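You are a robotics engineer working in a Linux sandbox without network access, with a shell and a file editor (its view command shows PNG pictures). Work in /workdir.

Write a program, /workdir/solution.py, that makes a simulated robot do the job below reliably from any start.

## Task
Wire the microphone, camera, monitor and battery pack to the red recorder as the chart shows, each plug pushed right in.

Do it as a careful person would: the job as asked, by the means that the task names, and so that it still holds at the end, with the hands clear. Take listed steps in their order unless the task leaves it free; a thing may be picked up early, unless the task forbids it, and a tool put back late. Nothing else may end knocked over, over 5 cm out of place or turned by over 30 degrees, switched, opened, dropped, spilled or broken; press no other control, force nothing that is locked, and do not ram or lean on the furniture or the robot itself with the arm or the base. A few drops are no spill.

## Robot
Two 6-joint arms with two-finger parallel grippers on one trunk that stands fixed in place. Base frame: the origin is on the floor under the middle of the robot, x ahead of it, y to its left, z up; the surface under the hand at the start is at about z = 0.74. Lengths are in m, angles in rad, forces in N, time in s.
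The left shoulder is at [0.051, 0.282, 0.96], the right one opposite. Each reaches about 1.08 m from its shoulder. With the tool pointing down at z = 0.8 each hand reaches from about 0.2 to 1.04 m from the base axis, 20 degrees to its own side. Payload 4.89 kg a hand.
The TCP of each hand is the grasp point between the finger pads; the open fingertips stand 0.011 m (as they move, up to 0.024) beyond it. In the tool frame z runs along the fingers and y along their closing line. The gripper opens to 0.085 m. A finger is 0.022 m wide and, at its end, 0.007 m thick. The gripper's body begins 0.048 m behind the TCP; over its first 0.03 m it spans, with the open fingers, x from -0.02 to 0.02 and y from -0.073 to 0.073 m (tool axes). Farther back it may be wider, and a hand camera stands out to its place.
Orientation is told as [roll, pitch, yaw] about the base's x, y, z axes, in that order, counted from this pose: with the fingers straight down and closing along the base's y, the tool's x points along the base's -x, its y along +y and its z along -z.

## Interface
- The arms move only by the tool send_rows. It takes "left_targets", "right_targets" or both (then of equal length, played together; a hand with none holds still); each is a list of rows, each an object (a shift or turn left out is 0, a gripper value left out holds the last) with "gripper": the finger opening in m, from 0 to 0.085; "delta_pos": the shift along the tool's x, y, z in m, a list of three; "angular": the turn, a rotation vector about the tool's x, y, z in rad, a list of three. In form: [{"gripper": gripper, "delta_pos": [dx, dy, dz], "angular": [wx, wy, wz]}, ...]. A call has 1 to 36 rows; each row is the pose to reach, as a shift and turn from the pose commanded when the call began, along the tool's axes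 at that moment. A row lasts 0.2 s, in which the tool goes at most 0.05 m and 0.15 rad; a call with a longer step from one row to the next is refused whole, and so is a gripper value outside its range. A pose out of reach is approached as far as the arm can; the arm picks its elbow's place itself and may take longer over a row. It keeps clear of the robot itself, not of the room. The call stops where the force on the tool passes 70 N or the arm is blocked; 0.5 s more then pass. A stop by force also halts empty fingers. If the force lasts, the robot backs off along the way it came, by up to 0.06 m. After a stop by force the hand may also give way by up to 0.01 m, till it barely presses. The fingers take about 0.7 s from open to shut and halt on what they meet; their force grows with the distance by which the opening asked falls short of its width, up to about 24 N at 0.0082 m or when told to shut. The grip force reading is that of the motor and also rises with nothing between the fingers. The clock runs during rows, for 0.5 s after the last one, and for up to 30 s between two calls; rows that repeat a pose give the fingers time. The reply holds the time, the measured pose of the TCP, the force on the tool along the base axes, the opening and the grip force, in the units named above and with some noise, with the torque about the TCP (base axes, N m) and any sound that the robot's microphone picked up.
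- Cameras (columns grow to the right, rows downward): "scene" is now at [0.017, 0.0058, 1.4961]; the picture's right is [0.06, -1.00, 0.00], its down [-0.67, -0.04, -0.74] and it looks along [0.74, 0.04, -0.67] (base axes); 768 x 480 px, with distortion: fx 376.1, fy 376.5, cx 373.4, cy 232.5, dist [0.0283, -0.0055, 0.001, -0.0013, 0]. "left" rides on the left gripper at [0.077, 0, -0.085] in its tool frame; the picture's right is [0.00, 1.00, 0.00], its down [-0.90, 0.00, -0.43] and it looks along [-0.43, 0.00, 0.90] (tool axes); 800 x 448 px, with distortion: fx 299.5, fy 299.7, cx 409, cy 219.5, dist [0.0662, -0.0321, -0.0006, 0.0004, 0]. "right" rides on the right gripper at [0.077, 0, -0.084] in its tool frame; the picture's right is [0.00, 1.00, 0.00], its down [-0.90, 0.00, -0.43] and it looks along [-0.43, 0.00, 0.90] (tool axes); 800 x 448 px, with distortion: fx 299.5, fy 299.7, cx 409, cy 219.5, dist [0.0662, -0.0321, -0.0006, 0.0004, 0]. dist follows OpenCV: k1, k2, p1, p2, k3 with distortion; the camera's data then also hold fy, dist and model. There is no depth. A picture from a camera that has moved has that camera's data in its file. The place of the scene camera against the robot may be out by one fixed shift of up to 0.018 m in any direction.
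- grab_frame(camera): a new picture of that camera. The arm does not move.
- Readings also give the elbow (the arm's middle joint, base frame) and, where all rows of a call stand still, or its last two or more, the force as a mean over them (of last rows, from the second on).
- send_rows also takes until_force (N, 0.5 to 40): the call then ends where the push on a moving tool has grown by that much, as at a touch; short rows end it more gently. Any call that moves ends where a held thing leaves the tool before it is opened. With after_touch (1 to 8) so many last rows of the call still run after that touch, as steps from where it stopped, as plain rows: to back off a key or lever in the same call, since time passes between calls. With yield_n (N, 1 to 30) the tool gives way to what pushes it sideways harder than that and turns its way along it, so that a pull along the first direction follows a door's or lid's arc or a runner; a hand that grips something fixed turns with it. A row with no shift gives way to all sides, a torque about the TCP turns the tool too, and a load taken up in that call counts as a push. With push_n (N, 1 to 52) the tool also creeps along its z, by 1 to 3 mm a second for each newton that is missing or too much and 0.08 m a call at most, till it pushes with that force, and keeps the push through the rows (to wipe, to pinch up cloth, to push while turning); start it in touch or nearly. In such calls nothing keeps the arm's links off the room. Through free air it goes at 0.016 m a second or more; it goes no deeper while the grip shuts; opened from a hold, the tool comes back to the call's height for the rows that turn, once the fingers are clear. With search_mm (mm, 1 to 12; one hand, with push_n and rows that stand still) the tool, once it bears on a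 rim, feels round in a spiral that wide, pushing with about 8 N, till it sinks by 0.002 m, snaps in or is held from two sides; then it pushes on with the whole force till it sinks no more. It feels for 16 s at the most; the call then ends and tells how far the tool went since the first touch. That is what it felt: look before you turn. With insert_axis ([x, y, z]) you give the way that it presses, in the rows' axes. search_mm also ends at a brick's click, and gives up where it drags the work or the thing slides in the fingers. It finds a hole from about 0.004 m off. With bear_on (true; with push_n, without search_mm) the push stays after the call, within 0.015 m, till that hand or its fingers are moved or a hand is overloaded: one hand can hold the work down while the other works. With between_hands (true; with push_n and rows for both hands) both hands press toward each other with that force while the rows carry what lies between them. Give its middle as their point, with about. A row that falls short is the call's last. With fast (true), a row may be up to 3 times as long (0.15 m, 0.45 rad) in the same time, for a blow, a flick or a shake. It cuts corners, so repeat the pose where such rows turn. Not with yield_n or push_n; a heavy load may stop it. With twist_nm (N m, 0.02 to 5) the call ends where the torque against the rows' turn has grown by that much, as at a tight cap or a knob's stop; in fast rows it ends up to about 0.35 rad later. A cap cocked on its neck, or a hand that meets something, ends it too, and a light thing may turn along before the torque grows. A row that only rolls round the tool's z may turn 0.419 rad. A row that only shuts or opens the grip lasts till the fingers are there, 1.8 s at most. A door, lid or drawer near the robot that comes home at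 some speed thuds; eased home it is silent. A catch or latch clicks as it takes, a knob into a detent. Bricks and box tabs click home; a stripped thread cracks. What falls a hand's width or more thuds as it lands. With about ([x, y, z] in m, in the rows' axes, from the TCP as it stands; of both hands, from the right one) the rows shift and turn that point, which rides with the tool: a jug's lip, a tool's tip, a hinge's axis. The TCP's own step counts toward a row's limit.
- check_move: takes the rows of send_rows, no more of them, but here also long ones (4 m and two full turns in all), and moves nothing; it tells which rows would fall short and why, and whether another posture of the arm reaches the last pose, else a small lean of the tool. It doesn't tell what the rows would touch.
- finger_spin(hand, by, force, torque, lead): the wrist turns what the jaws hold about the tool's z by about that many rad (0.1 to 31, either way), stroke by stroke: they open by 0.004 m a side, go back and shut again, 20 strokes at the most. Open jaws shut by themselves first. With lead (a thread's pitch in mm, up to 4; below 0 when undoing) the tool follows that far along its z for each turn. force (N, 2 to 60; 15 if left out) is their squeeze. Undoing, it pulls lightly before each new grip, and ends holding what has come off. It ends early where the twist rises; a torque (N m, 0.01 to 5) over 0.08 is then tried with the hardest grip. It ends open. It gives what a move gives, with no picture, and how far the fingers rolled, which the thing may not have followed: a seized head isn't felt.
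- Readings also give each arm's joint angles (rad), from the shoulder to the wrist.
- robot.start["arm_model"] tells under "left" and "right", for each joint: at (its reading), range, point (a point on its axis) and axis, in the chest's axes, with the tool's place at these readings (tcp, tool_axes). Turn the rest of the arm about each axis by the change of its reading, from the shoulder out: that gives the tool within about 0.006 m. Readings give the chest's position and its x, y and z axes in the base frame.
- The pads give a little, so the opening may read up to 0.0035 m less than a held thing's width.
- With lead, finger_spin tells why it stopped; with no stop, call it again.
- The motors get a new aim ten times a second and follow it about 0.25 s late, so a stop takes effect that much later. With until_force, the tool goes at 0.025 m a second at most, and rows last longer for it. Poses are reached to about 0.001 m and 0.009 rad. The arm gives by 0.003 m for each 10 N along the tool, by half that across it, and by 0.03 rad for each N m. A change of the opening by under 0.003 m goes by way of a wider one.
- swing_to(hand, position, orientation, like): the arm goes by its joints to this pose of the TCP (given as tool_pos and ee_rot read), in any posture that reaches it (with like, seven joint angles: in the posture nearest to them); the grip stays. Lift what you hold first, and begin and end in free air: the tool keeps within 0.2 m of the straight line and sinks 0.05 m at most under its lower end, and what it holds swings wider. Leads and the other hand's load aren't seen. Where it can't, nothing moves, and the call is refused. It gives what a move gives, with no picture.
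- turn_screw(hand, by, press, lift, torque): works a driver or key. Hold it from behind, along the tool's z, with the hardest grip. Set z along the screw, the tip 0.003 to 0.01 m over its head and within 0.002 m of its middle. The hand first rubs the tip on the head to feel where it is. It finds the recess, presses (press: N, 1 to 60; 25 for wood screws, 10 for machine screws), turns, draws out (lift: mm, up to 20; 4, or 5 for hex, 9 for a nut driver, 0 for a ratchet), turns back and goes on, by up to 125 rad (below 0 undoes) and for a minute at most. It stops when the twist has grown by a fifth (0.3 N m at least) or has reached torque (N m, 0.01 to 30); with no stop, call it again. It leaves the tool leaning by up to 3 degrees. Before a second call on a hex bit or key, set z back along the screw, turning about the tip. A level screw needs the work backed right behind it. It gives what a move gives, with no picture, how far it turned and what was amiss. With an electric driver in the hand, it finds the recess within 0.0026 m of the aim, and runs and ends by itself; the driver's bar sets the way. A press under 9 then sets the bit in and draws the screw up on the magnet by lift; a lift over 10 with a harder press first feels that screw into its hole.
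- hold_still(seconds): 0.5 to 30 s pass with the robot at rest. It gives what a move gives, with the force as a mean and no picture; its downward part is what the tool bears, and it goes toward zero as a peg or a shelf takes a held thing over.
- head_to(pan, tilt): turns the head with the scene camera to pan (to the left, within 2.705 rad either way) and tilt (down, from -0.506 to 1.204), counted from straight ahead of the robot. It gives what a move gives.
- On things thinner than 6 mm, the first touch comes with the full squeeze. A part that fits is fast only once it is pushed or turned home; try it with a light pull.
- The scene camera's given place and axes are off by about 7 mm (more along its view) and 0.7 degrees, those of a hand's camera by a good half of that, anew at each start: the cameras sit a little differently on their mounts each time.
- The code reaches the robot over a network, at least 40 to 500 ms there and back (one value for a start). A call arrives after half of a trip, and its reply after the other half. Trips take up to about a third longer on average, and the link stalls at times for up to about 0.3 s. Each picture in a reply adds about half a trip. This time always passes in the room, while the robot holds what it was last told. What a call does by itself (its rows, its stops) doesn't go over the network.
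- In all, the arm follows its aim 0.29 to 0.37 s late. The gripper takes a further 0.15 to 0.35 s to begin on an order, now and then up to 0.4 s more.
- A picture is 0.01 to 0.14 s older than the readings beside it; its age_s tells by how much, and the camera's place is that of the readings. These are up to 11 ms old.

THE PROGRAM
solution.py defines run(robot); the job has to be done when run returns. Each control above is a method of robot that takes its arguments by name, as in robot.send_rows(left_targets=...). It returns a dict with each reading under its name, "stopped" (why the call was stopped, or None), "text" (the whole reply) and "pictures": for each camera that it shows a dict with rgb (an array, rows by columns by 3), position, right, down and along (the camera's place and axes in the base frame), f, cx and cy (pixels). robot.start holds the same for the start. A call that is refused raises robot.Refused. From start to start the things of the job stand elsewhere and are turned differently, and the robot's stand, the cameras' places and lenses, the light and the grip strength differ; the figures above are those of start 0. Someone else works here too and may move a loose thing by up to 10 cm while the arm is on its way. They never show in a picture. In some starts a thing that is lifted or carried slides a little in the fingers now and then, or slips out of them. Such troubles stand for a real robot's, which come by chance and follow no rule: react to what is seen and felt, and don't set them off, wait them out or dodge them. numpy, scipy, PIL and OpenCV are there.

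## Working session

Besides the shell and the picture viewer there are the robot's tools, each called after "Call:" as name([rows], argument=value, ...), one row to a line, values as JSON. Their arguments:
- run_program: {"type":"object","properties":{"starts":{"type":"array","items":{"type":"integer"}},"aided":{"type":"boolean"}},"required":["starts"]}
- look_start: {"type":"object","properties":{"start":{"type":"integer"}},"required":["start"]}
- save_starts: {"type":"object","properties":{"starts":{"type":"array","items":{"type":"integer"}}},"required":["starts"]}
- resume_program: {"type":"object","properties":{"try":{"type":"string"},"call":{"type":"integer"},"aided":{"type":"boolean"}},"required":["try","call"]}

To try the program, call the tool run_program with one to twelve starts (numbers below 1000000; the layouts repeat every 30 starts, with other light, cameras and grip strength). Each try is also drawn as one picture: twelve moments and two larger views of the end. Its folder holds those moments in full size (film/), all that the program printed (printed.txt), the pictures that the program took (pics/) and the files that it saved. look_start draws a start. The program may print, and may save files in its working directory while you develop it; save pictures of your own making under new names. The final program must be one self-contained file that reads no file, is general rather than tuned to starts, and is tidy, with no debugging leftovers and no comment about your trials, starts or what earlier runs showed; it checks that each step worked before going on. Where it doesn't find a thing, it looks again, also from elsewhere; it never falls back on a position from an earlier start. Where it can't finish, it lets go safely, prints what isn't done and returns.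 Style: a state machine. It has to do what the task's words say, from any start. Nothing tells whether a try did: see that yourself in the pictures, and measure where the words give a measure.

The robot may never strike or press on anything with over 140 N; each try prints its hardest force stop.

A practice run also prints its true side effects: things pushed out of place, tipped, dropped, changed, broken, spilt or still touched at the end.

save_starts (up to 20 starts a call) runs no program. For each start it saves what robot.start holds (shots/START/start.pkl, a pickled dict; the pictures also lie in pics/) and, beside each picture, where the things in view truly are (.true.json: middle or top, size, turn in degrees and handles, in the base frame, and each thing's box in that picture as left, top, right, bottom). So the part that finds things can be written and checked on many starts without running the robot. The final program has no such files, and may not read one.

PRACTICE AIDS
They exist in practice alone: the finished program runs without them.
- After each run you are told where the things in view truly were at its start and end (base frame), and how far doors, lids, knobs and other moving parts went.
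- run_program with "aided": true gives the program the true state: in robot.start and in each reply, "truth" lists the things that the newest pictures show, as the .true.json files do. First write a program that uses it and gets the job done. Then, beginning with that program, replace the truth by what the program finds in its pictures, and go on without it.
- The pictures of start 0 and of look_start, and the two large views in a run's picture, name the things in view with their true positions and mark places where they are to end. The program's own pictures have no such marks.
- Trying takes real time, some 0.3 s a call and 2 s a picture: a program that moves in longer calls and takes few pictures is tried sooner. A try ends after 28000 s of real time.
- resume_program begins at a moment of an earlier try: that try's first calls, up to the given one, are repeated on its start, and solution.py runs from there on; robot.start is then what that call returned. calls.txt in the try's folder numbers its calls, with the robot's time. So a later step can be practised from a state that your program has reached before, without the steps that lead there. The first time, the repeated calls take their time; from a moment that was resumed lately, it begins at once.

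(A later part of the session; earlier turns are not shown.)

View /workdir/view/a.png

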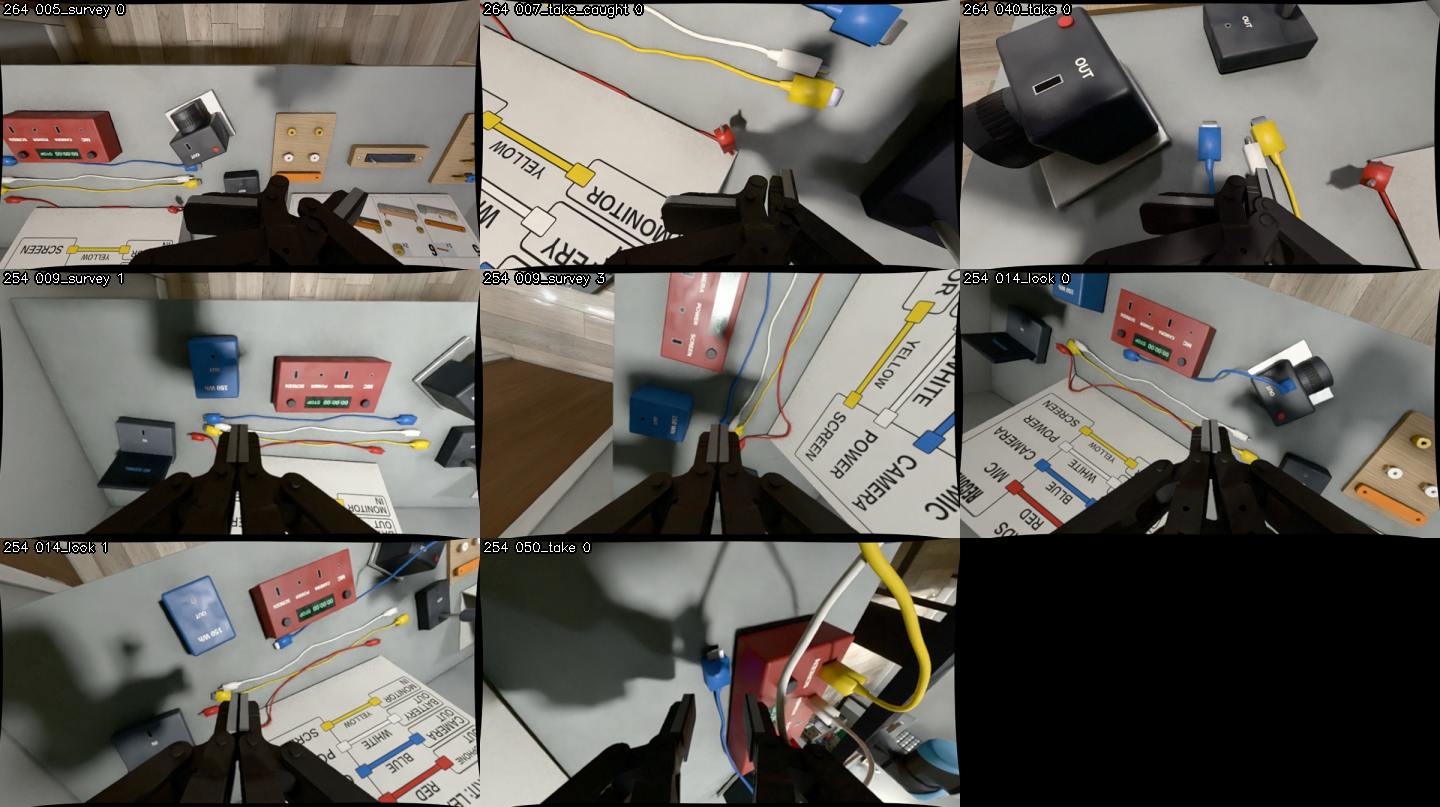

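```bash
cd /workdir && wc -l src/*.py && cat src/h_job.py
```

```text
   175 src/a_head.py
   115 src/b_arm.py
   151 src/c_route.py
   181 src/d_view.py
   116 src/e1_devices.py
    60 src/e2_room.py
   266 src/e3_leads.py
   105 src/f_robot.py
   120 src/g1_plan.py
   277 src/g2_scene.py
   294 src/g3_snags.py
   584 src/h_job.py
  2444 total
# ------------------------------------------------------------ the state machine

# Poses for taking pictures, given as PARK is.
SURVEY = [(0.68, 0.28, 1.02, 0, 0, 0), (0.78, 0.20, 1.0, 0, 0, 75), (0.80, 0.14, 1.0, -25, 0, 0),
          (0.87, 0.24, 1.0, 0, -25, -35), (0.82, 0.32, 1.0, 0, 0, -80), (0.66, 0.32, 1.0, 0, 22, -20)]
# These are counted from the chart's foot.
LOOKS = [(-0.18, 0.22, 1.01, -20, 5, 20), (-0.06, 0.30, 1.01, -5, -30, -85),
         (-0.30, 0.17, 1.02, -10, -25, -5)]
MORE_LOOKS = [(-0.04, 0.17, 1.0, -25, -30, -80), (-0.17, 0.36, 1.0, 0, -10, -50),
              (-0.27, 0.15, 1.02, -5, -15, -15)]
SETBACKS = 40      # troubles and shifts of plugs, in all
TROUBLES = 12      # in a row
SNAG_TRIES = 8
PATIENCE = 1900    # in s; no new move is begun after that
TUG, DRAG, HOLD, SQUEEZE = 3, 7, 8, 14   # in N
PULLS = (12, 15, 18, 22, 26, 26)
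LIFT = 0.02        # of a device off a lead
EMPTY = 0.001      # the most that shut fingers read with nothing between them


def expect(stopped):
    if stopped:
        raise Trouble(f"a move was stopped: {stopped}")


class Job:
    """Each state is a method that does one step, checks it and returns the next state."""

    def __init__(self, robot):
        self.arms, self.rng = Arms(robot), np.random.default_rng(0)
        self.mounts = self.scene = self.move = self.snag = None
        self.snags = {}       # by colour and the thing that holds the lead
        self.untidy = []      # colours of freed leads, once for each plug that may lie astray
        self.begun = False    # with handling things
        self.held = {}        # by hand, the move whose plug is in its fingers
        self.history = []     # the moves that put no plug into its socket
        self.setbacks = 0
        self.troubles = 0     # since the last move that went well

    def run(self):
        state = self.survey
        while state and self.setbacks < SETBACKS + 4 and self.troubles < TROUBLES:
            try:
                state = state()
            except Trouble as trouble:
                print(f"{state.__name__}: {trouble}")
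                self.setbacks += 1
                self.troubles += 1
                state = self.recover
        missing = self.scene.open_sockets() if self.scene else SOCKETS
        print("Not done: " + ", ".join(map(str, missing)) if missing else "All four leads are wired.")

    # ---- looking

    def arm(self, hand):
        return arm_at(hand, self.arms.pose(hand), hand_balls(self.arms.opening(hand)))

    def view(self, hand):
        pose = self.arms.pose(hand)
        view = View(hand, self.arms.picture(hand), pose, self.arms.opening(hand),
                    np.vstack([arm_at(hand, pose, np.zeros((0, 4))), self.arm(OTHER[hand])]))
        return view.calibrate(self.mounts[hand]) if self.mounts else view

    def tour(self, stations, origin=(0, 0, 0)):
        """Take both hands through poses high over the table, with a picture at each."""
        views = []
        for hand in HANDS:
            self.shut(hand)
        for values in stations:
            aside = self.rng.uniform((-0.04, -0.02, 0), (0, 0.02, 0.02)) * (self.troubles > 1)
            paths = {hand: straight_path(self.arms.pose(hand), station(hand, values, origin + aside))
                     for hand in HANDS}
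            expect(self.arms.follow(paths, settle=1))
            views += [self.view(hand) for hand in HANDS]
        return views

    def read_leads(self, views):
        scene, sights = self.scene, [Sight(view, self.scene.room) for view in views]
        scene.update(sights, self.arms.pops)
        self.arms.pops = 0
        if not self.begun or self.snags:
            self.note_snags([*device_snags(scene), *chart_snags(scene, sights)])

    def note_snags(self, found):
        """Leads are caught from the outset or not at all; one in the chart stays so until it has run free."""
        found = {(snag.colour, snag.thing): snag for snag in found}
        if not self.begun:
            self.snags = found
        for key, snag in list(self.snags.items()):
            if key in found and not snag.lifted:
                self.snags[key] = replace(found[key], tries=snag.tries)
            elif snag.thing != "chart" and not touches_device(self.scene, snag):
                del self.snags[key]
            elif len(self.scene.loose[snag.colour]) == 2:
                snag.ends = ends_of(self.scene.loose[snag.colour])

    # ---- moving

    def obstacles(self, hand, colour=None, plug=None):
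        return self.scene.obstacles(self.arm(OTHER[hand]), colour, plug)

    def travel(self, hand, goal, tool, obstacles, opening=None, tether=None):
        """Go by a clear route; among the cables go by feel, and turn back if one catches."""
        arms = self.arms
        path = find_route(hand, arms.pose(hand), goal, tool, obstacles, self.rng, tether)
        if path is None:
            raise Trouble(f"no clear way for the {hand} hand")
        near = obstacles.cable_clearance(*arm_balls(hand, path, tool)[:2]) < 0.015
        near |= path.p[:, 2] < (0.98 if tether or self.scene.plugged else 0)
        wary = maximum_filter1d(near, 13)
        limit = min(TUG + 1 + 0.5 * self.troubles, 5.5) if tether else TUG + self.troubles
        cuts = np.unique(np.r_[0, np.flatnonzero(np.diff(wary)), len(wary) - 1])
        for first, last in zip(cuts, cuts[1:]):
            feel = {"until_force": limit} if wary[last] else {}
            stopped = arms.follow({hand: path[first:last + 1]}, opening, settle=1, **feel)
            if stopped:
                reached = first + np.argmin(distance(path.p[first:last + 1], arms.pose(hand).p))
                arms.follow({hand: path[max(reached, 1)::-1]}, until_force=limit + 2 * arms.force(hand))
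                expect(stopped)

    def travel_empty(self, hand, goal):
        if distance(self.arms.pose(hand).p, goal.p) > 0.01:
            self.travel(hand, goal, hand_balls(self.arms.opening(hand)), self.obstacles(hand))

    def carry(self, move, goal):
        kind, other_end = LEADS[move.colour], self.scene.other_end(move.colour, move.plug)
        slack = max(kind.length - 0.08, *(distance(end.p + FINGERTIP * end.R[:, 2], other_end)
                                          for end in (goal, self.arms.pose(move.hand))))
        self.travel(move.hand, goal, carrying(move.grasp, kind),
                    self.obstacles(move.hand, move.colour), tether=(other_end, slack))
        self.check_hold(move)

    def shut(self, hand):
        """Close an empty hand; if it meets a cable, open it wide and lift it off."""
        if self.arms.opening(hand) > EMPTY and self.arms.grip(hand, 0.0) > EMPTY:
            self.arms.grip(hand, 0.085)
            self.arms.shift(hand, 0.05 * UP, until_force=TUG)
            if self.arms.grip(hand, 0.0) > EMPTY:
                self.arms.grip(hand, 0.05)
                raise Trouble(f"the {hand} hand is not empty")

    def back_off(self, hand):
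        """Draw an empty hand back along its fingers as far as there is room; by feel, once clear of a plug."""
        pose = self.arms.pose(hand)
        poses = pose.shifted(-np.outer(np.arange(0, 0.061, 0.01), pose.R[:, 2]))
        centres, radii, room = arm_balls(hand, poses, body_balls(self.arms.opening(hand)))
        gap = self.obstacles(hand).clearance(centres, radii)
        free = np.cumprod((room >= min(room[0], 0.003)) & (gap >= min(gap[0], 0.005) - 0.001))
        self.arms.line(hand, poses[min(free.sum() - 1, 3)], pace=0.4)
        if free.sum() > 4:
            self.arms.line(hand, poses[free.sum() - 1], until_force=TUG + 1 + self.troubles)

    def withdraw(self, hand):
        """Take an empty hand up to where it begins to look."""
        if self.arms.pose(hand).p[2] < 0.99:
            self.back_off(hand)
        self.travel_empty(hand, station(hand, LOOKS[0], level(self.scene.room.chart.p)))

    # ---- handling a plug

    def check_hold(self, move):
        if self.arms.opening(move.hand) < min(move.grasp.width, THICK) - 0.004:
            raise Trouble(f"the {move.colour} plug is not in the fingers")

    def reach_for(self, move):
        """Bring the open fingers before the plug, and see that it still lies there."""
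        hand, grasp = move.hand, move.grasp
        self.travel(hand, grasp.tool.shifted(-STAND_OFF * grasp.tool.R[:, 2]), hand_balls(grasp.opening),
                    self.obstacles(hand, move.colour, move.plug))
        self.arms.grip(hand, grasp.opening)
        plug = confirm_plug(Sight(self.view(hand), self.scene.room), move.colour, move.plug)
        seen_twice = any(move.likeness(earlier) for earlier in self.history[-1:])
        if plug is None and not seen_twice and move.socket not in self.scene.plugged:
            raise Trouble(f"the {move.colour} plug is not where it was seen")
        if plug and grasp.width > CABLE:
            grasp.tool, move.plug = plug @ move.plug.inverse() @ grasp.tool, plug

    def close_on(self, move):
        """Put the fingers round the plug and close them."""
        arms, hand, grasp = self.arms, move.hand, move.grasp
        along = grasp.tool.R[:, 2]
        expect(arms.line_exactly(hand, grasp.tool.shifted(-0.02 * along)))
        arms.line(hand, grasp.tool, until_force=5, settle=1)
        if distance(arms.pose(hand).p, grasp.tool.p) > 0.004:
            raise Trouble("the fingers met something on their way to the plug")
        shallow = abs(grasp.roll) > 0.2 or grasp.width == CABLE
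        if shallow:
            arms.grip(hand, grasp.width + 0.005)
            arms.shift(hand, -0.006 * UP, until_force=3)
        self.held[hand] = move
        for _ in range(2):
            excess = arms.grip(hand, 0.0) - grasp.width
            on_edge = 0.003 < excess < 0.0065 and not LEADS[move.colour].flat
            if not on_edge and (excess < 0.0007 or not shallow):
                break
            arms.grip(hand, arms.opening(hand) + 0.0035)
            arms.shift(hand, 0.005 * (grasp.tool.R[:, 1] if on_edge else along), until_force=5)
        else:
            arms.grip(hand, 0.0)
        self.check_hold(move)
        if arms.opening(hand) > LEADS[move.colour].width + 0.005:
            raise Trouble(f"the fingers hold more than the {move.colour} plug")
        grasp.held = Pose((arms.pose(hand).inverse() @ move.plug).p * [1, 0, 1], grasp.held.R)

    def learn_seat(self, move):
        """Tell from the opening how a flat plug sits in the fingers."""
        grasp, width = move.grasp, self.arms.opening(move.hand)
        flat = LEADS[move.colour].width
        if abs(width - grasp.width) > 0.005:
            grasp.held = Pose(grasp.held.p, grasp.held.R @ turn(UP, np.pi / 2))
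            grasp.width = flat + THICK - grasp.width
            cost, move.spin = plan_insertion(move.hand, grasp, move.socket, self.scene.room,
                                             self.obstacles(move.hand, move.colour),
                                             self.scene.other_end(move.colour, move.plug))
            if cost > 30:
                raise Trouble(f"the {move.colour} plug sits the wrong way in the fingers")
        elif grasp.width == flat:
            askew = np.clip((width - flat) / 0.0063, 0, abs(grasp.roll)) * np.sign(grasp.roll)
            grasp.held = Pose(grasp.held.p, grasp.held.R @ turn(UP, -askew))

    def tool_for_socket(self, height):
        move = self.move
        return (self.scene.room.seated(move.socket, move.spin) @ move.grasp.held.inverse()).shifted(height * UP)

    def push_in(self, search):
        move = self.move
        for push in (16, 20):
            if self.arms.feel_down(move.hand, push, search):
                self.scene.plugged[move.socket] = move.spin
                return True
            self.check_hold(move)
        return False

    def sticks(self, height):
        """Lift a plug that did not go home; tells whether it is stuck part of the way in."""
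        arms, hand, pops = self.arms, self.move.hand, self.arms.pops
        arms.shift(hand, 0.003 * UP)
        rest = max(height - arms.pose(hand).p[2], 0.002)
        stuck = arms.load(hand) > TUG + 1 or arms.shift(hand, rest * UP, until_force=TUG)
        arms.pops = pops
        return stuck

    def shift_grip(self):
        """Let a plug that sticks askew in its socket right itself, and take it anew."""
        arms, hand = self.arms, self.move.hand
        arms.grip(hand, arms.opening(hand) + 0.007)
        arms.line(hand, self.tool_for_socket(0.004), until_force=TUG + 1)
        arms.grip(hand, 0.0)
        self.check_hold(self.move)

    def put_down(self, move, goal):
        self.carry(move, goal.shifted(0.035 * UP))
        self.arms.line(move.hand, goal, until_force=4)

    def release(self, hand):
        move = self.held.pop(hand)
        self.arms.grip(hand, max(self.arms.opening(hand), move.grasp.width) + 0.01)
        self.scene.guess_lead(move)

    # ---- handling a caught lead

    def plan_haul(self, hand, way, other_arm):
        """The grasp on a caught lead's plug that serves best for taking it along a way."""
        scene, snag, chart = self.scene, self.snag, self.scene.room.chart
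        colour, plug = snag.colour, snag.ends[hand]
        haul = Haul(hand, chart, snag.way_to_foot(hand, chart) + way, scene.obstacles(other_arm, colour))
        grasps = scene.grasps(hand, colour, plug, self.arm(OTHER[hand]), 90, FOR_SHIFTING)
        moves = [Move(hand, colour, plug, grasps[k], grasps.cost[k])
                 for k in np.argsort(grasps.cost)[:150:2]]
        for move in moves:
            move.cost += 0.4 * haul.plan(move)[0] + 3 * sum(map(move.likeness, self.history))
        if least_cost(moves) > HOPELESS:
            raise Trouble(f"the caught {colour} lead is out of reach")
        move = cheapest(moves)
        _, move.spot = spot_before_chart(move, chart, self.obstacles(hand, colour), 0.265)
        return move

    def chart_hold(self, pulling_arm):
        """Where the free hand can hold the chart and leave the other hand room for peeling."""
        hand, chart = self.snag.hand, self.scene.room.chart
        places, up = way_points(chart, hand, self.snag.peeling())[0], (-0.2, 0.4 * SIDE[hand], 1)
        balls = [np.insert(places + rise * np.array(up), 3, radius, axis=1)
                 for rise, radius in ((0, 0.01), (0.13, 0.03))]
        return plan_hold(OTHER[hand], chart, self.scene.obstacles(np.vstack([pulling_arm, *balls])))

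    def work_loose(self, move, direction):
        """Draw on a lead that sticks, slowly and no harder than it takes, until it has given way."""
        arms, hand, gains = self.arms, move.hand, []
        for pull in PULLS:
            while True:
                start = arms.pose(hand).p
                stopped = arms.pull(hand, pull, direction)
                self.check_hold(move)
                expect(stopped)
                gains.append((arms.pose(hand).p - start) @ direction)
                if sum(gains) > 0.025:
                    return
                if gains[-1] < 0.005:
                    break
        raise Trouble(f"the {move.colour} lead is stuck fast")

    def drag(self, move, lead_in, way, enough=lambda place: False):
        """Take a held plug along a way by feel; tells whether it ran free at a place that is far enough."""
        arms, hand, chart = self.arms, move.hand, self.scene.room.chart
        haul = Haul(hand, chart, lead_in + way, self.obstacles(hand, move.colour))
        poses, places = haul.plan(move)[1], haul.places
        step, first_pull, hold = 0, len(way_points(chart, hand, lead_in)[0]), arms.pose(OTHER[hand])
        while step < len(poses):
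            sticks = arms.line(hand, poses[step], until_force=DRAG) or arms.force(hand) > DRAG
            self.check_hold(move)
            if sticks and step >= first_pull:
                arms.line(OTHER[hand], hold)   # a stop lets both hands give way
                self.work_loose(move, unit(places[min(step + 1, len(poses) - 1)] - places[step - 1]))
                step = max(step, np.argmin(distance(places, (arms.pose(hand) @ move.grasp.held).p)))
            elif arms.force(hand) < 2.5 and enough(places[step]):
                return True
            self.snag.advance(hand, -chart.local(places[step])[1] - self.snag.free[hand])
            step += 1
        return False

    def move_both(self, step, opening=None):
        """Take both hands slowly from their poses to what a function makes of each."""
        poses = {hand: self.arms.pose(hand) for hand in HANDS}
        paths = {hand: straight_path(pose, step(hand, pose)) for hand, pose in poses.items()}
        return self.arms.follow(paths, opening, pace=0.15)

    # ---- the states

    def survey(self):
        """Calibrate the cameras and find the devices, the chart and the leads."""
        self.mounts = self.scene = None
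        views = self.tour(SURVEY)
        self.mounts, features = find_mounts(views)
        views = [view.calibrate(self.mounts[view.hand]) for view in views]
        devices = {name: locate(views, name, on_table(0.83, -0.03, -np.pi / 2), (0.55, 0.2))
                   for name in FACE}
        self.scene = Scene(Room(find_chart(views, features, devices["recorder"]), devices))
        self.read_leads(views)
        return self.choose if self.scene.all_seen() else self.look

    def look(self):
        """Find the devices, the cables and the loose plugs as they are now."""
        room, views = self.scene.room, []
        for stations in (LOOKS, MORE_LOOKS):
            views += self.tour(stations, level(room.chart.p))
            for name, pose in room.devices.items():
                room.devices[name] = locate(views, name, pose, (0.13, 0.13))
            self.read_leads(views)
            if self.scene.all_seen():
                break
        return self.choose

    def choose(self):
        """Pick the next plug, the hand for it and the way to hold it."""
        scene = self.scene
        self.move = self.snag = None
        if self.setbacks >= SETBACKS or self.arms.reading["clock"] > PATIENCE:
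            return self.finish
        while scene.doubted and not self.move:
            socket = scene.doubted.pop()
            self.move = scene.plan_press(socket, self.history) if socket in scene.plugged else None
        if self.move:
            return self.press_again
        if not scene.open_sockets():
            return self.finish
        self.begun = True
        self.snags = {key: snag for key, snag in self.snags.items() if snag.tries < SNAG_TRIES}
        if self.snags:
            self.snag = next(iter(self.snags.values()))
            self.snag.tries += 1
            if self.snag.thing == "chart":
                return self.take_caught
            return self.sweep_clear if self.snag.lifted else self.clasp_device
        while self.untidy and not self.move:
            self.move = plan_straightening(scene, self.untidy.pop())
        self.move = self.move or scene.plan(self.history)
        return self.take

    def take(self):
        """Take the plug and lift it."""
        move = self.move
        self.travel_empty(OTHER[move.hand], station(OTHER[move.hand], PARK))
        self.reach_for(move)
        self.close_on(move)
        expect(self.arms.shift(move.hand, 0.03 * UP, pace=0.4))
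        self.check_hold(move)
        if not move.socket:
            return self.lay_down
        if LEADS[move.colour].flat:
            self.learn_seat(move)
        return self.aim

    def aim(self):
        """Carry the plug over its socket, and see from close by where the socket is."""
        move, room = self.move, self.scene.room
        name = move.socket.device
        self.carry(move, self.tool_for_socket(HOVER))
        pose, fit = find_device([self.view(move.hand)], name, room.devices[name], (0.13, 0.13))
        if fit > SURE_FIT[name]:
            before, room.devices[name] = room.mouth(move.socket), pose
            if distance(room.mouth(move.socket).p, before.p) > 0.015:
                raise Trouble(f"the {name} has moved")
        return self.insert

    def insert(self):
        """Feel the plug into its socket and push until it snaps home."""
        arms, move = self.arms, self.move
        above = self.tool_for_socket(LEADS[move.colour].tip + 0.008)
        touches = arms.line(move.hand, above, until_force=TUG + 2 + self.troubles)
        if distance(arms.pose(move.hand).p, above.p) > 0.025:
            expect(touches)
        for search in (4, 6):
            if not touches:
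                expect(arms.line_exactly(move.hand, above, pace=0.6))
            if self.push_in(search):
                return self.let_go
            touches = self.sticks(above.p[2] + 0.005)
            if touches:
                self.shift_grip()
                if self.push_in(2):
                    return self.let_go
        raise Trouble(f"the {move.socket} did not go in")

    def press_again(self):
        """Take hold of a plug that may have come loose in its socket, and push it home."""
        move = self.move
        self.travel_empty(OTHER[move.hand], station(OTHER[move.hand], PARK))
        self.reach_for(move)
        self.close_on(move)
        if self.arms.feel_down(move.hand, 16, 2):
            self.scene.doubted = []
        return self.let_go

    def lay_down(self):
        """Put the held plug on the table at the spot that was chosen for it."""
        move = self.move
        self.put_down(move, laying(move.grasp, move.plug, move.spot))
        self.history.append(move)
        self.setbacks += 1
        return self.let_go

    def let_go(self):
        """Open the fingers and draw the hand back and up."""
        hand, self.move, self.troubles = self.move.hand, None, 0
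        self.release(hand)
        self.withdraw(hand)
        return self.survey if self.snag else self.look

    def take_caught(self):
        """Take the plug by which a lead is to be peeled out of the chart's fold."""
        hand, other = self.snag.hand, OTHER[self.snag.hand]
        self.travel_empty(other, station(other, PARK))
        holding_arm = arm_at(other, self.chart_hold(parked_arm(hand)), hand_balls(0))
        self.move = move = self.plan_haul(hand, self.snag.peeling(), holding_arm)
        self.reach_for(move)
        self.close_on(move)
        move.grasp.tool = self.arms.pose(hand).shifted(0.001 * UP)
        self.arms.line(hand, move.grasp.tool)
        return self.lead_round if self.snag.both_ends else self.hold_chart

    def lead_round(self):
        """While one hand stands against the chart's end, the other works the far end out along its foot."""
        arms, snag, chart = self.arms, self.snag, self.scene.room.chart
        hand = OTHER[snag.hand]
        far = self.plan_haul(hand, ALONG_FOOT, self.arm(snag.hand))
        self.reach_for(far)
        self.close_on(far)
        slack = max(abs(chart.local(self.move.plug.p)[0]) - CHART_WIDTH / 2 - 0.022, 0)
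        arms.shift(snag.hand, SIDE[snag.hand] * slack * chart.R[:, 0], until_force=3)
        self.drag(far, snag.way_to_foot(hand, chart), ALONG_FOOT)
        snag.advance(hand, snag.entries[hand] - LED_ROUND)
        self.drag(replace(far, grasp=replace(far.grasp, tool=arms.pose(hand))), AND_BACK, [])
        self.release(hand)
        self.back_off(hand)
        return self.hold_chart

    def hold_chart(self):
        """Press the free hand's shut fingers on the chart, so that it cannot follow the lead."""
        arms, hand, room = self.arms, OTHER[self.snag.hand], self.scene.room
        hold, panel = self.chart_hold(self.arm(self.snag.hand)), chart_panel(room.chart)
        back = room.chart.R[:, 1]
        self.travel_empty(hand, hold.shifted(-0.04 * hold.R[:, 2]))
        self.shut(hand)
        arms.line(hand, hold.shifted(0.01 * panel.R[:, 2]), until_force=6)
        if not arms.line(hand, hold.shifted(0.025 * back), until_force=HOLD, pace=0.05) and arms.force(hand) < 2:
            raise Trouble("the chart was not felt")
        depth = -panel.local(arms.pose(hand).points([(0, 0, FINGERTIP)])[0])[2]
        room.chart = room.chart.shifted(np.clip(depth / np.cos(CHART_LEAN) + 0.004, 0, 0.02) * back)
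        for _ in range(3):
            if arms.force(hand) < HOLD:
                arms.shift(hand, -0.002 * panel.R[:, 2])
        return self.draw_out

    def draw_out(self):
        """Peel the lead out of the chart, which the other hand holds."""
        snag, move, chart = self.snag, self.move, self.scene.room.chart
        other, length = OTHER[move.hand], snag.length
        far_entry = chart.points([(-SIDE[other] * snag.far_entry, 0, 0)])[0]
        if not self.drag(move, snag.way_to_foot(move.hand, chart), snag.peeling(),
                         lambda place: distance(place, far_entry) > length + 0.05):
            raise Trouble(f"the {move.colour} lead is still caught")
        del self.snags[move.colour, "chart"]
        self.untidy += [move.colour] * 2
        self.scene.cables[move.colour] = np.zeros((0, 3))
        self.back_off(other)
        self.travel_empty(other, station(other, PARK))
        return self.lay_down

    def clasp_device(self):
        """Squeeze the device that stands on a lead between the fingertips of both hands."""
        arms, name = self.arms, self.snag.thing
        place = self.scene.room.devices[name]
        inward = {hand: SIDE[hand] * place.R[:, 0] for hand in HANDS}
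        for hand in HANDS:
            tool = place @ plan_clasp(hand, self.scene, name, (place, clear_place(self.scene, self.snag)),
                                      self.arm(OTHER[hand]))
            beside = tool.shifted(-0.004 * inward[hand])
            self.travel(hand, beside.shifted(-0.04 * tool.R[:, 2]), hand_balls(CLASP), self.obstacles(hand), CLASP)
            expect(arms.line(hand, beside, until_force=6))
        for _ in range(14):
            expect(self.move_both(lambda hand, pose: pose.shifted(0.0012 * inward[hand])))
            if min(arms.force(hand) for hand in HANDS) > SQUEEZE:
                return self.lift_off
        raise Trouble(f"the {name} was not felt")

    def lift_off(self):
        """Lift the clasped device off the lead and set it down clear of it."""
        devices, name = self.scene.room.devices, self.snag.thing
        goal = clear_place(self.scene, self.snag)
        expect(self.move_both(lambda hand, pose: pose.shifted(LIFT * UP)))
        expect(self.move_both(lambda hand, pose: goal @ devices[name].inverse() @ pose))
        devices[name], self.snag.lifted = goal, True
        expect(self.move_both(lambda hand, pose: pose.shifted(-LIFT * UP)))
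        self.move_both(lambda hand, pose: pose.shifted(-0.008 * SIDE[hand] * goal.R[:, 0]), CLASP + 0.006)
        for hand in HANDS:
            self.withdraw(hand)
        return self.survey

    def sweep_clear(self):
        """Draw a lead sideways, out from under an edge of the device that still rests on it."""
        self.move, aside = plan_sweep(self.scene, self.snag)
        arms, move = self.arms, self.move
        self.travel_empty(OTHER[move.hand], station(OTHER[move.hand], PARK))
        self.reach_for(move)
        self.close_on(move)
        arms.shift(move.hand, 0.02 * UP, pace=0.4)
        if arms.shift(move.hand, SWEEP * aside, until_force=DRAG):
            self.work_loose(move, aside)
        self.check_hold(move)
        del self.snags[move.colour, self.snag.thing]
        return self.lay_down

    def recover(self):
        """After trouble: put back what is held, get clear and look anew."""
        arms = self.arms
        if not self.scene:
            return self.survey
        if self.move:
            if self.move.socket in self.scene.plugged and not any(map(self.move.likeness, self.history[-2:])):
                self.scene.doubted.insert(0, self.move.socket)
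            self.history.append(self.move)
        self.move = None
        for hand, move in reversed(list(self.held.items())):
            if arms.opening(hand) < 0.002:
                self.scene.plugged.pop(move.socket, None)
            elif distance(arms.pose(hand).p, move.grasp.tool.p) > 0.005:
                try:
                    self.put_down(move, laying(move.grasp, move.plug, move.spot) if self.snag else move.grasp.tool)
                except Trouble:
                    arms.shift(hand, (TABLE - arms.pose(hand).p[2]) * UP, until_force=4)
            self.release(hand)
        for hand in sorted(HANDS, key=lambda hand: -arms.pose(hand).p[2]):
            self.withdraw(hand)
        return self.survey if self.snag else self.look

    def finish(self):
        """Take both hands clear; a plug that pops meanwhile is seen to."""
        for hand in HANDS:
            self.travel_empty(hand, station(hand, PARK))
        return self.look if self.arms.pops and self.setbacks < SETBACKS else None


def run(robot):
    Job(robot).run()
```

```bash
cd /workdir && cat src/g2_scene.py
```

```text
# --------------------------------------------------------------------- planning

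# A pose of the left hand (x, y, z, then degrees about x, y and z); the right mirrors it.
PARK = (0.58, 0.36, 1.03, 0, 0, 0)


def station(hand, values, origin=(0, 0, 0)):
    return tilted(hand, values[:3], *values[3:]).shifted(origin)


def parked_arm(hand):
    return arm_at(hand, station(hand, PARK), hand_balls(0))


@dataclass
class Move:
    """What a hand is to do with a plug: put it in a socket, or else lay it down at a spot."""
    hand: str
    colour: str
    plug: Pose
    grasp: Grasp
    cost: float = 0.0
    socket: Socket = None
    spin: float = 0.0
    spot: Pose = None

    def likeness(self, other):
        """0 for another plug or purpose, 1 for the same, and 2 if the grasp is the same too."""
        if (self.colour != other.colour or (self.socket is None) != (other.socket is None)
                or distance(self.plug.p, other.plug.p) > 0.12):
            return 0
        return 1 + int(angle_between(self.grasp.tool.R, other.grasp.tool.R) < 0.15)


def cheapest(moves):
    return min(moves, key=lambda move: move.cost, default=None)


def least_cost(moves):
    return min((move.cost for move in moves), default=np.inf)


@dataclass
class Scene:
    """What the last look showed, and which sockets have their plugs."""
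    room: Room
    plugged: dict = field(default_factory=dict)   # by socket, the turn of its plug
    doubted: list = field(default_factory=list)   # sockets whose plugs may have come loose
    cables: dict = field(default_factory=dict)    # by colour, places on the lead
    loose: dict = field(default_factory=dict)     # by colour, poses of the loose plugs

    def open_sockets(self, colour=None):
        return [socket for socket in SOCKETS
                if socket not in self.plugged and colour in (None, socket.colour)]

    def other_end(self, colour, plug):
        ends = [end for end in self.ends(colour) if distance(end, plug.p) > 0.012]
        return ends[0] if ends else plug.p - 0.3 * plug.R[:, 2]

    def obstacles(self, other_arm, colour=None, plug=None):
        """All that is in a hand's way, but for a colour's whole lead or the plug to be taken."""
        def counts(its_colour, places, reach):
            if its_colour != colour:
                return np.ones(np.shape(places)[:-1], bool)
            return distance(places, plug.p) > reach if plug else np.zeros(np.shape(places)[:-1], bool)

        balls = [other_arm + [0, 0, 0, 0.025]]
        stem = [(0, 0, z, CABLE / 2) for z in (-0.028, -0.036, -0.044)]
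        for socket, spin in self.plugged.items():
            seated = self.room.seated(socket, spin)
            if not plug or distance(seated.p, plug.p) > 0.012:
                balls.append(placed(seated, np.vstack([plug_balls(LEADS[socket.colour]), stem])))
        # Loose plugs may be brushed, as they slide aside.
        balls += [placed(other, plug_balls(LEADS[its_colour])) - [0, 0, 0, 0.003] for its_colour in LEADS
                  for other in self.loose[its_colour] if counts(its_colour, other.p, 0.012)]
        cables = np.vstack([places[counts(its_colour, places, 0.13)]
                            for its_colour, places in self.cables.items()])
        for end in itertools.chain(*map(self.ends, LEADS)):
            cables = cables[distance(cables, end) > 0.022]
        return Obstacles(self.room.boxes(), np.vstack(balls), cables)

    # ---- keeping up with what is seen

    def update(self, sights, pops):
        """Find the cables and loose plugs anew; a pop that no empty socket explains puts all in doubt."""
        found = find_cables(sights, self.room)
        self.cables = {colour: places[places[:, 3] > 0.7, :3] for colour, places in found.items()}
        signs = {socket: self.sign_of_plug(sights, socket) for socket in self.plugged}
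        for colour, places in found.items():
            filled = sorted(set(WIRING[colour]) & set(signs), key=signs.get)
            suspects = [socket for socket in filled if pops and signs[socket] < 0.9]
            for socket in filled:
                apart = distance(places[:, :3], self.room.seated(socket).p)
                places = places[apart > (0.02 if socket in suspects else 0.04)]
            wanted = 2 - len(filled)
            self.loose[colour] = [
                plug for plug in find_plugs(sights, colour, places, wanted + len(suspects))
                if all(distance(plug.p, self.room.seated(socket).p) > 0.015 for socket in filled)]
            for socket in suspects[:max(len(self.loose[colour]) - wanted, 0)]:
                del self.plugged[socket]
            self.drop_strays(colour)
            self.fill_gaps(sights, colour)
        if len(signs) - len(self.plugged) < pops:
            self.doubted = sorted(self.plugged, key=lambda socket: signs[socket] < 0)

    def plugs(self, colour):
        seated = [self.room.seated(socket) for socket in WIRING[colour] if socket in self.plugged]
        return seated + self.loose[colour]

    def ends(self, colour):
        return [plug.p for plug in self.plugs(colour)]

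    def fill_gaps(self, sights, colour):
        """Follow a lead that rises from a socket through the places where few views show it."""
        plugs = self.plugs(colour)
        if len(plugs) == 2 > len(self.loose[colour]):
            courses = [follow_lead(sights, self.room, colour, *ends) for ends in (plugs, plugs[::-1])]
            self.cables[colour] = np.vstack([self.cables[colour], max(courses, key=lambda course: course[0])[1]])

    def drop_strays(self, colour):
        """Forget specks, and places that the lead is too short to reach."""
        places = self.cables[colour]
        detour = sum(distance(places, end) for end in self.ends(colour))
        self.cables[colour] = places[(run_lengths(places) > 0.035) & (detour < LEADS[colour].length + 0.07)]

    def sign_of_plug(self, sights, socket):
        """1 or more if a lead of the right colour is seen to rise from a socket, below 0 if not."""
        seated = self.room.seated(socket)
        x, y, z = (self.cables[socket.colour] - seated.p).T
        if np.any((z > -0.005) & (z < 0.08) & (np.hypot(x, y) < 0.008 + 0.35 * z)):
            return 1.0
        stem = seated.points(np.outer(np.linspace(-0.035, 0.005, 9), UP))
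        return sum(sight.support(socket.colour, stem).mean() for sight in sights)

    def all_seen(self):
        return all(len(self.loose[colour]) == len(self.open_sockets(colour)) for colour in LEADS)

    def guess_lead(self, move):
        """Until the next look, take a lead that was just moved to arch to its other end."""
        colour = move.colour
        self.cables[colour] = np.zeros((0, 3))
        if move.socket in self.plugged:
            others = [socket for socket in WIRING[colour] if socket != move.socket]
            a = self.room.seated(move.socket).p
            b = self.room.seated(others[0]).p if others[0] in self.plugged else self.other_end(colour, move.plug)
            far_share = 1 if others[0] in self.plugged else 0.2
            t, rise = combinations(np.linspace(0.05, 0.95, 40), (0.10, 0.15, 0.21))[..., None]
            self.cables[colour] = (a + t * t * (3 - 2 * t) * (b - a)
                                   + 3 * t * (1 - t) * (1 - t + t * far_share) * rise * UP)
        self.loose[colour] = []

    # ---- choosing the next move

    def tasks(self):
        """The open sockets in their order, each with the loose plug that is meant for it."""
        meant = {}
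        for colour, (recorder, device) in WIRING.items():
            sockets = [socket for socket in (device, recorder) if socket not in self.plugged]
            plugs = sorted(self.loose[colour], key=lambda plug: distance(plug.p, self.room.mouth(device).p))
            if len(plugs) < len(sockets):
                sockets = sorted(sockets, key=lambda socket: sum(
                    distance(plug.p, self.room.mouth(socket).p) for plug in plugs))
            meant.update(zip(sockets, plugs))
        return [(socket, meant[socket]) for socket in SOCKETS if socket in meant]

    def plan(self, history):
        """The first plug in the order that can be wired well, or else brought to where it can."""
        def priced(moves, delay):
            for move in moves:
                move.cost += delay + 3 * sum(move.likeness(earlier) ** 1.3 for earlier in history)
                move.cost += 7 * sum(bool(move.spot and earlier.spot) for earlier in history
                                     if earlier.colour == move.colour)
            return moves

        moves, waiting = [], self.open_sockets()
        flat_waits = any(socket.device == "recorder" and LEADS[socket.colour].flat for socket in waiting)
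        for socket, plug in self.tasks():
            crowds = flat_waits and socket.device == "recorder" and not LEADS[socket.colour].flat
            delay = 8 * waiting.index(socket) + 15 * (socket.colour != waiting[0].colour) + 30 * crowds
            if delay < least_cost(moves):
                moves += priced(self.plan_wiring(plug, socket), delay)
            if delay + 20 < least_cost(moves):
                moves += priced(self.plan_shifts(plug, socket), delay)
        if least_cost(moves) > 2 * HOPELESS:
            raise Trouble("no loose plug is seen within reach")
        return cheapest(moves)

    def grasps(self, hand, colour, plug, other_arm, best_pitch, options):
        return grasp_options(hand, plug, (LEADS[colour].width, THICK),
                             self.obstacles(other_arm, colour, plug), best_pitch, **options)

    def plan_wiring(self, plug, socket):
        """Moves that take a plug straight to its socket."""
        colour, moves = socket.colour, []
        for hand in HANDS:
            other_arm = parked_arm(OTHER[hand])
            grasps = self.grasps(hand, colour, plug, other_arm, 45, FOR_WIRING)
            obstacles, other_end = self.obstacles(other_arm, colour), self.other_end(colour, plug)
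            insertions = {}
            for k in np.flatnonzero(grasps.cost < 50)[np.argsort(grasps.cost[grasps.cost < 50])]:
                grasp = grasps[k]
                way = tuple(grasp.held.R.round(2).flat)
                if way not in insertions:
                    insertions[way] = plan_insertion(hand, grasp, socket, self.room, obstacles, other_end)
                cost, spin = insertions[way]
                cost += LEADS[colour].flat * (grasp.roll / 0.11) ** 2
                if cost < HOPELESS:
                    moves.append(Move(hand, colour, plug, grasp, grasp.cost + cost, socket, spin))
        return moves

    def plan_press(self, socket, history):
        """A move that takes hold of a plug in its socket, to push it home again, or None."""
        colour, spin = socket.colour, self.plugged[socket]
        plug, moves = self.room.seated(socket, spin), []
        for hand in HANDS:
            grasps = self.grasps(hand, colour, plug, parked_arm(OTHER[hand]), 45, FOR_WIRING)
            moves += [Move(hand, colour, plug, grasps[k], grasps.cost[k], socket, spin)
                      for k in np.flatnonzero(grasps.cost < 50)]
        for move in moves:
            move.cost += 5 * sum(move.likeness(earlier) for earlier in history)
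        return cheapest(moves)

    def plan_shifts(self, plug, socket):
        """Moves that lay a plug, taken by its body or its cable, where it can be wired from."""
        colour, moves = socket.colour, []
        for hand in HANDS:
            other_arm = parked_arm(OTHER[hand])
            grasps = [self.grasps(hand, colour, plug, other_arm, 80, FOR_SHIFTING).best()]
            if grasps[0].cost > 8:
                grasps += pinch_options(hand, plug, self.cables[colour],
                                        self.obstacles(other_arm, colour, plug))
            moves += [Move(hand, colour, plug, grasp, grasp.cost) for grasp in grasps if grasp.cost < 60]
        moves = sorted(moves, key=lambda move: move.cost)[:2]
        for move in moves:
            cost, move.spot = self.best_spot(move, socket)
            move.cost = 12 + 0.7 * move.cost + cost
        return [move for move in moves if move.cost < HOPELESS]

    def best_spot(self, move, socket):
        """Where to lay a plug so that it is easy to wire from there, and the cost of doing both."""
        colour, plug, kind = move.colour, move.plug, LEADS[move.colour]
        around = self.obstacles(parked_arm(OTHER[move.hand]), colour)
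        other_end = self.other_end(colour, plug)
        dx, dy, swing = combinations(np.arange(-0.2, 0.21, 0.02), np.arange(-0.21, 0.22, 0.03),
                                     np.radians(range(-100, 101, 20)))
        spots = Pose(np.column_stack([plug.p[0] + dx, plug.p[1] + dy, TABLE + THICK / 2 + 0 * dx]),
                     turn(UP, yaw_of(plug.R[:, 2]) + swing) @ frame(AHEAD, UP))
        span = distance(spots.p, other_end)
        cost = 15 * np.hypot(dx, dy) + 0.5 * np.abs(swing)
        cost += HOPELESS * (distance(spots.p, plug.p) + 0.06 * np.abs(swing) < 0.025)
        # The cable is springy: the plug stays put if it points away from the other end, well out.
        cost += 3 * (1 - np.sum(spots.R[..., 2] * unit(level(spots.p - other_end)), 1))
        cost += 15 * np.maximum(0.7 * kind.length - span, 0)
        longest = distance(plug.p, other_end)
        if len(self.loose[colour]) == 2:
            cost += 100 * np.maximum(longest - 0.03 - span, 0)
            longest += 0.15
        cost += 200 * np.maximum(span - max(kind.length - 0.07, longest), 0)
        margin = spots.points([(0, 0, z) for z in (-0.04, -0.015, 0.015)]), 0.02
        cost += 4 * nearness(around.clearance(*margin, table=False), 0.006)
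        cost += 2 * pressing(around.cable_clearance(*margin), 0.005)
        cost += HOPELESS * (np.abs(self.room.chart.local(spots.p)[:, 1] + 0.16) > 0.14)
        few = np.argsort(cost)[:400]
        spots, cost = spots[few], cost[few]
        body = body_balls(kind.width + 0.009)
        cost += pose_cost(move.hand, laying(move.grasp, plug, spots), body, around)
        retake = spots @ Pose(np.array([0.019, 0, -0.0145]), turn(LEFT, -np.pi / 4))
        rough = np.minimum(*(pose_cost(hand, retake.shifted(0.015 * AHEAD), body,
                                       self.obstacles(parked_arm(OTHER[hand]), colour)) for hand in HANDS))
        few = np.argsort(cost + rough)[:6]
        others = [other for other in self.loose[colour] if distance(other.p, plug.p) > 0.012]
        later = replace(self, cables={**self.cables, colour: np.zeros((0, 3))},
                        loose={**self.loose, colour: others})
        totals = [cost[k] + min(least_cost(later.plan_wiring(spots[k], socket)), HOPELESS) for k in few]
        return min(totals), spots[few[np.argmin(totals)]]
```

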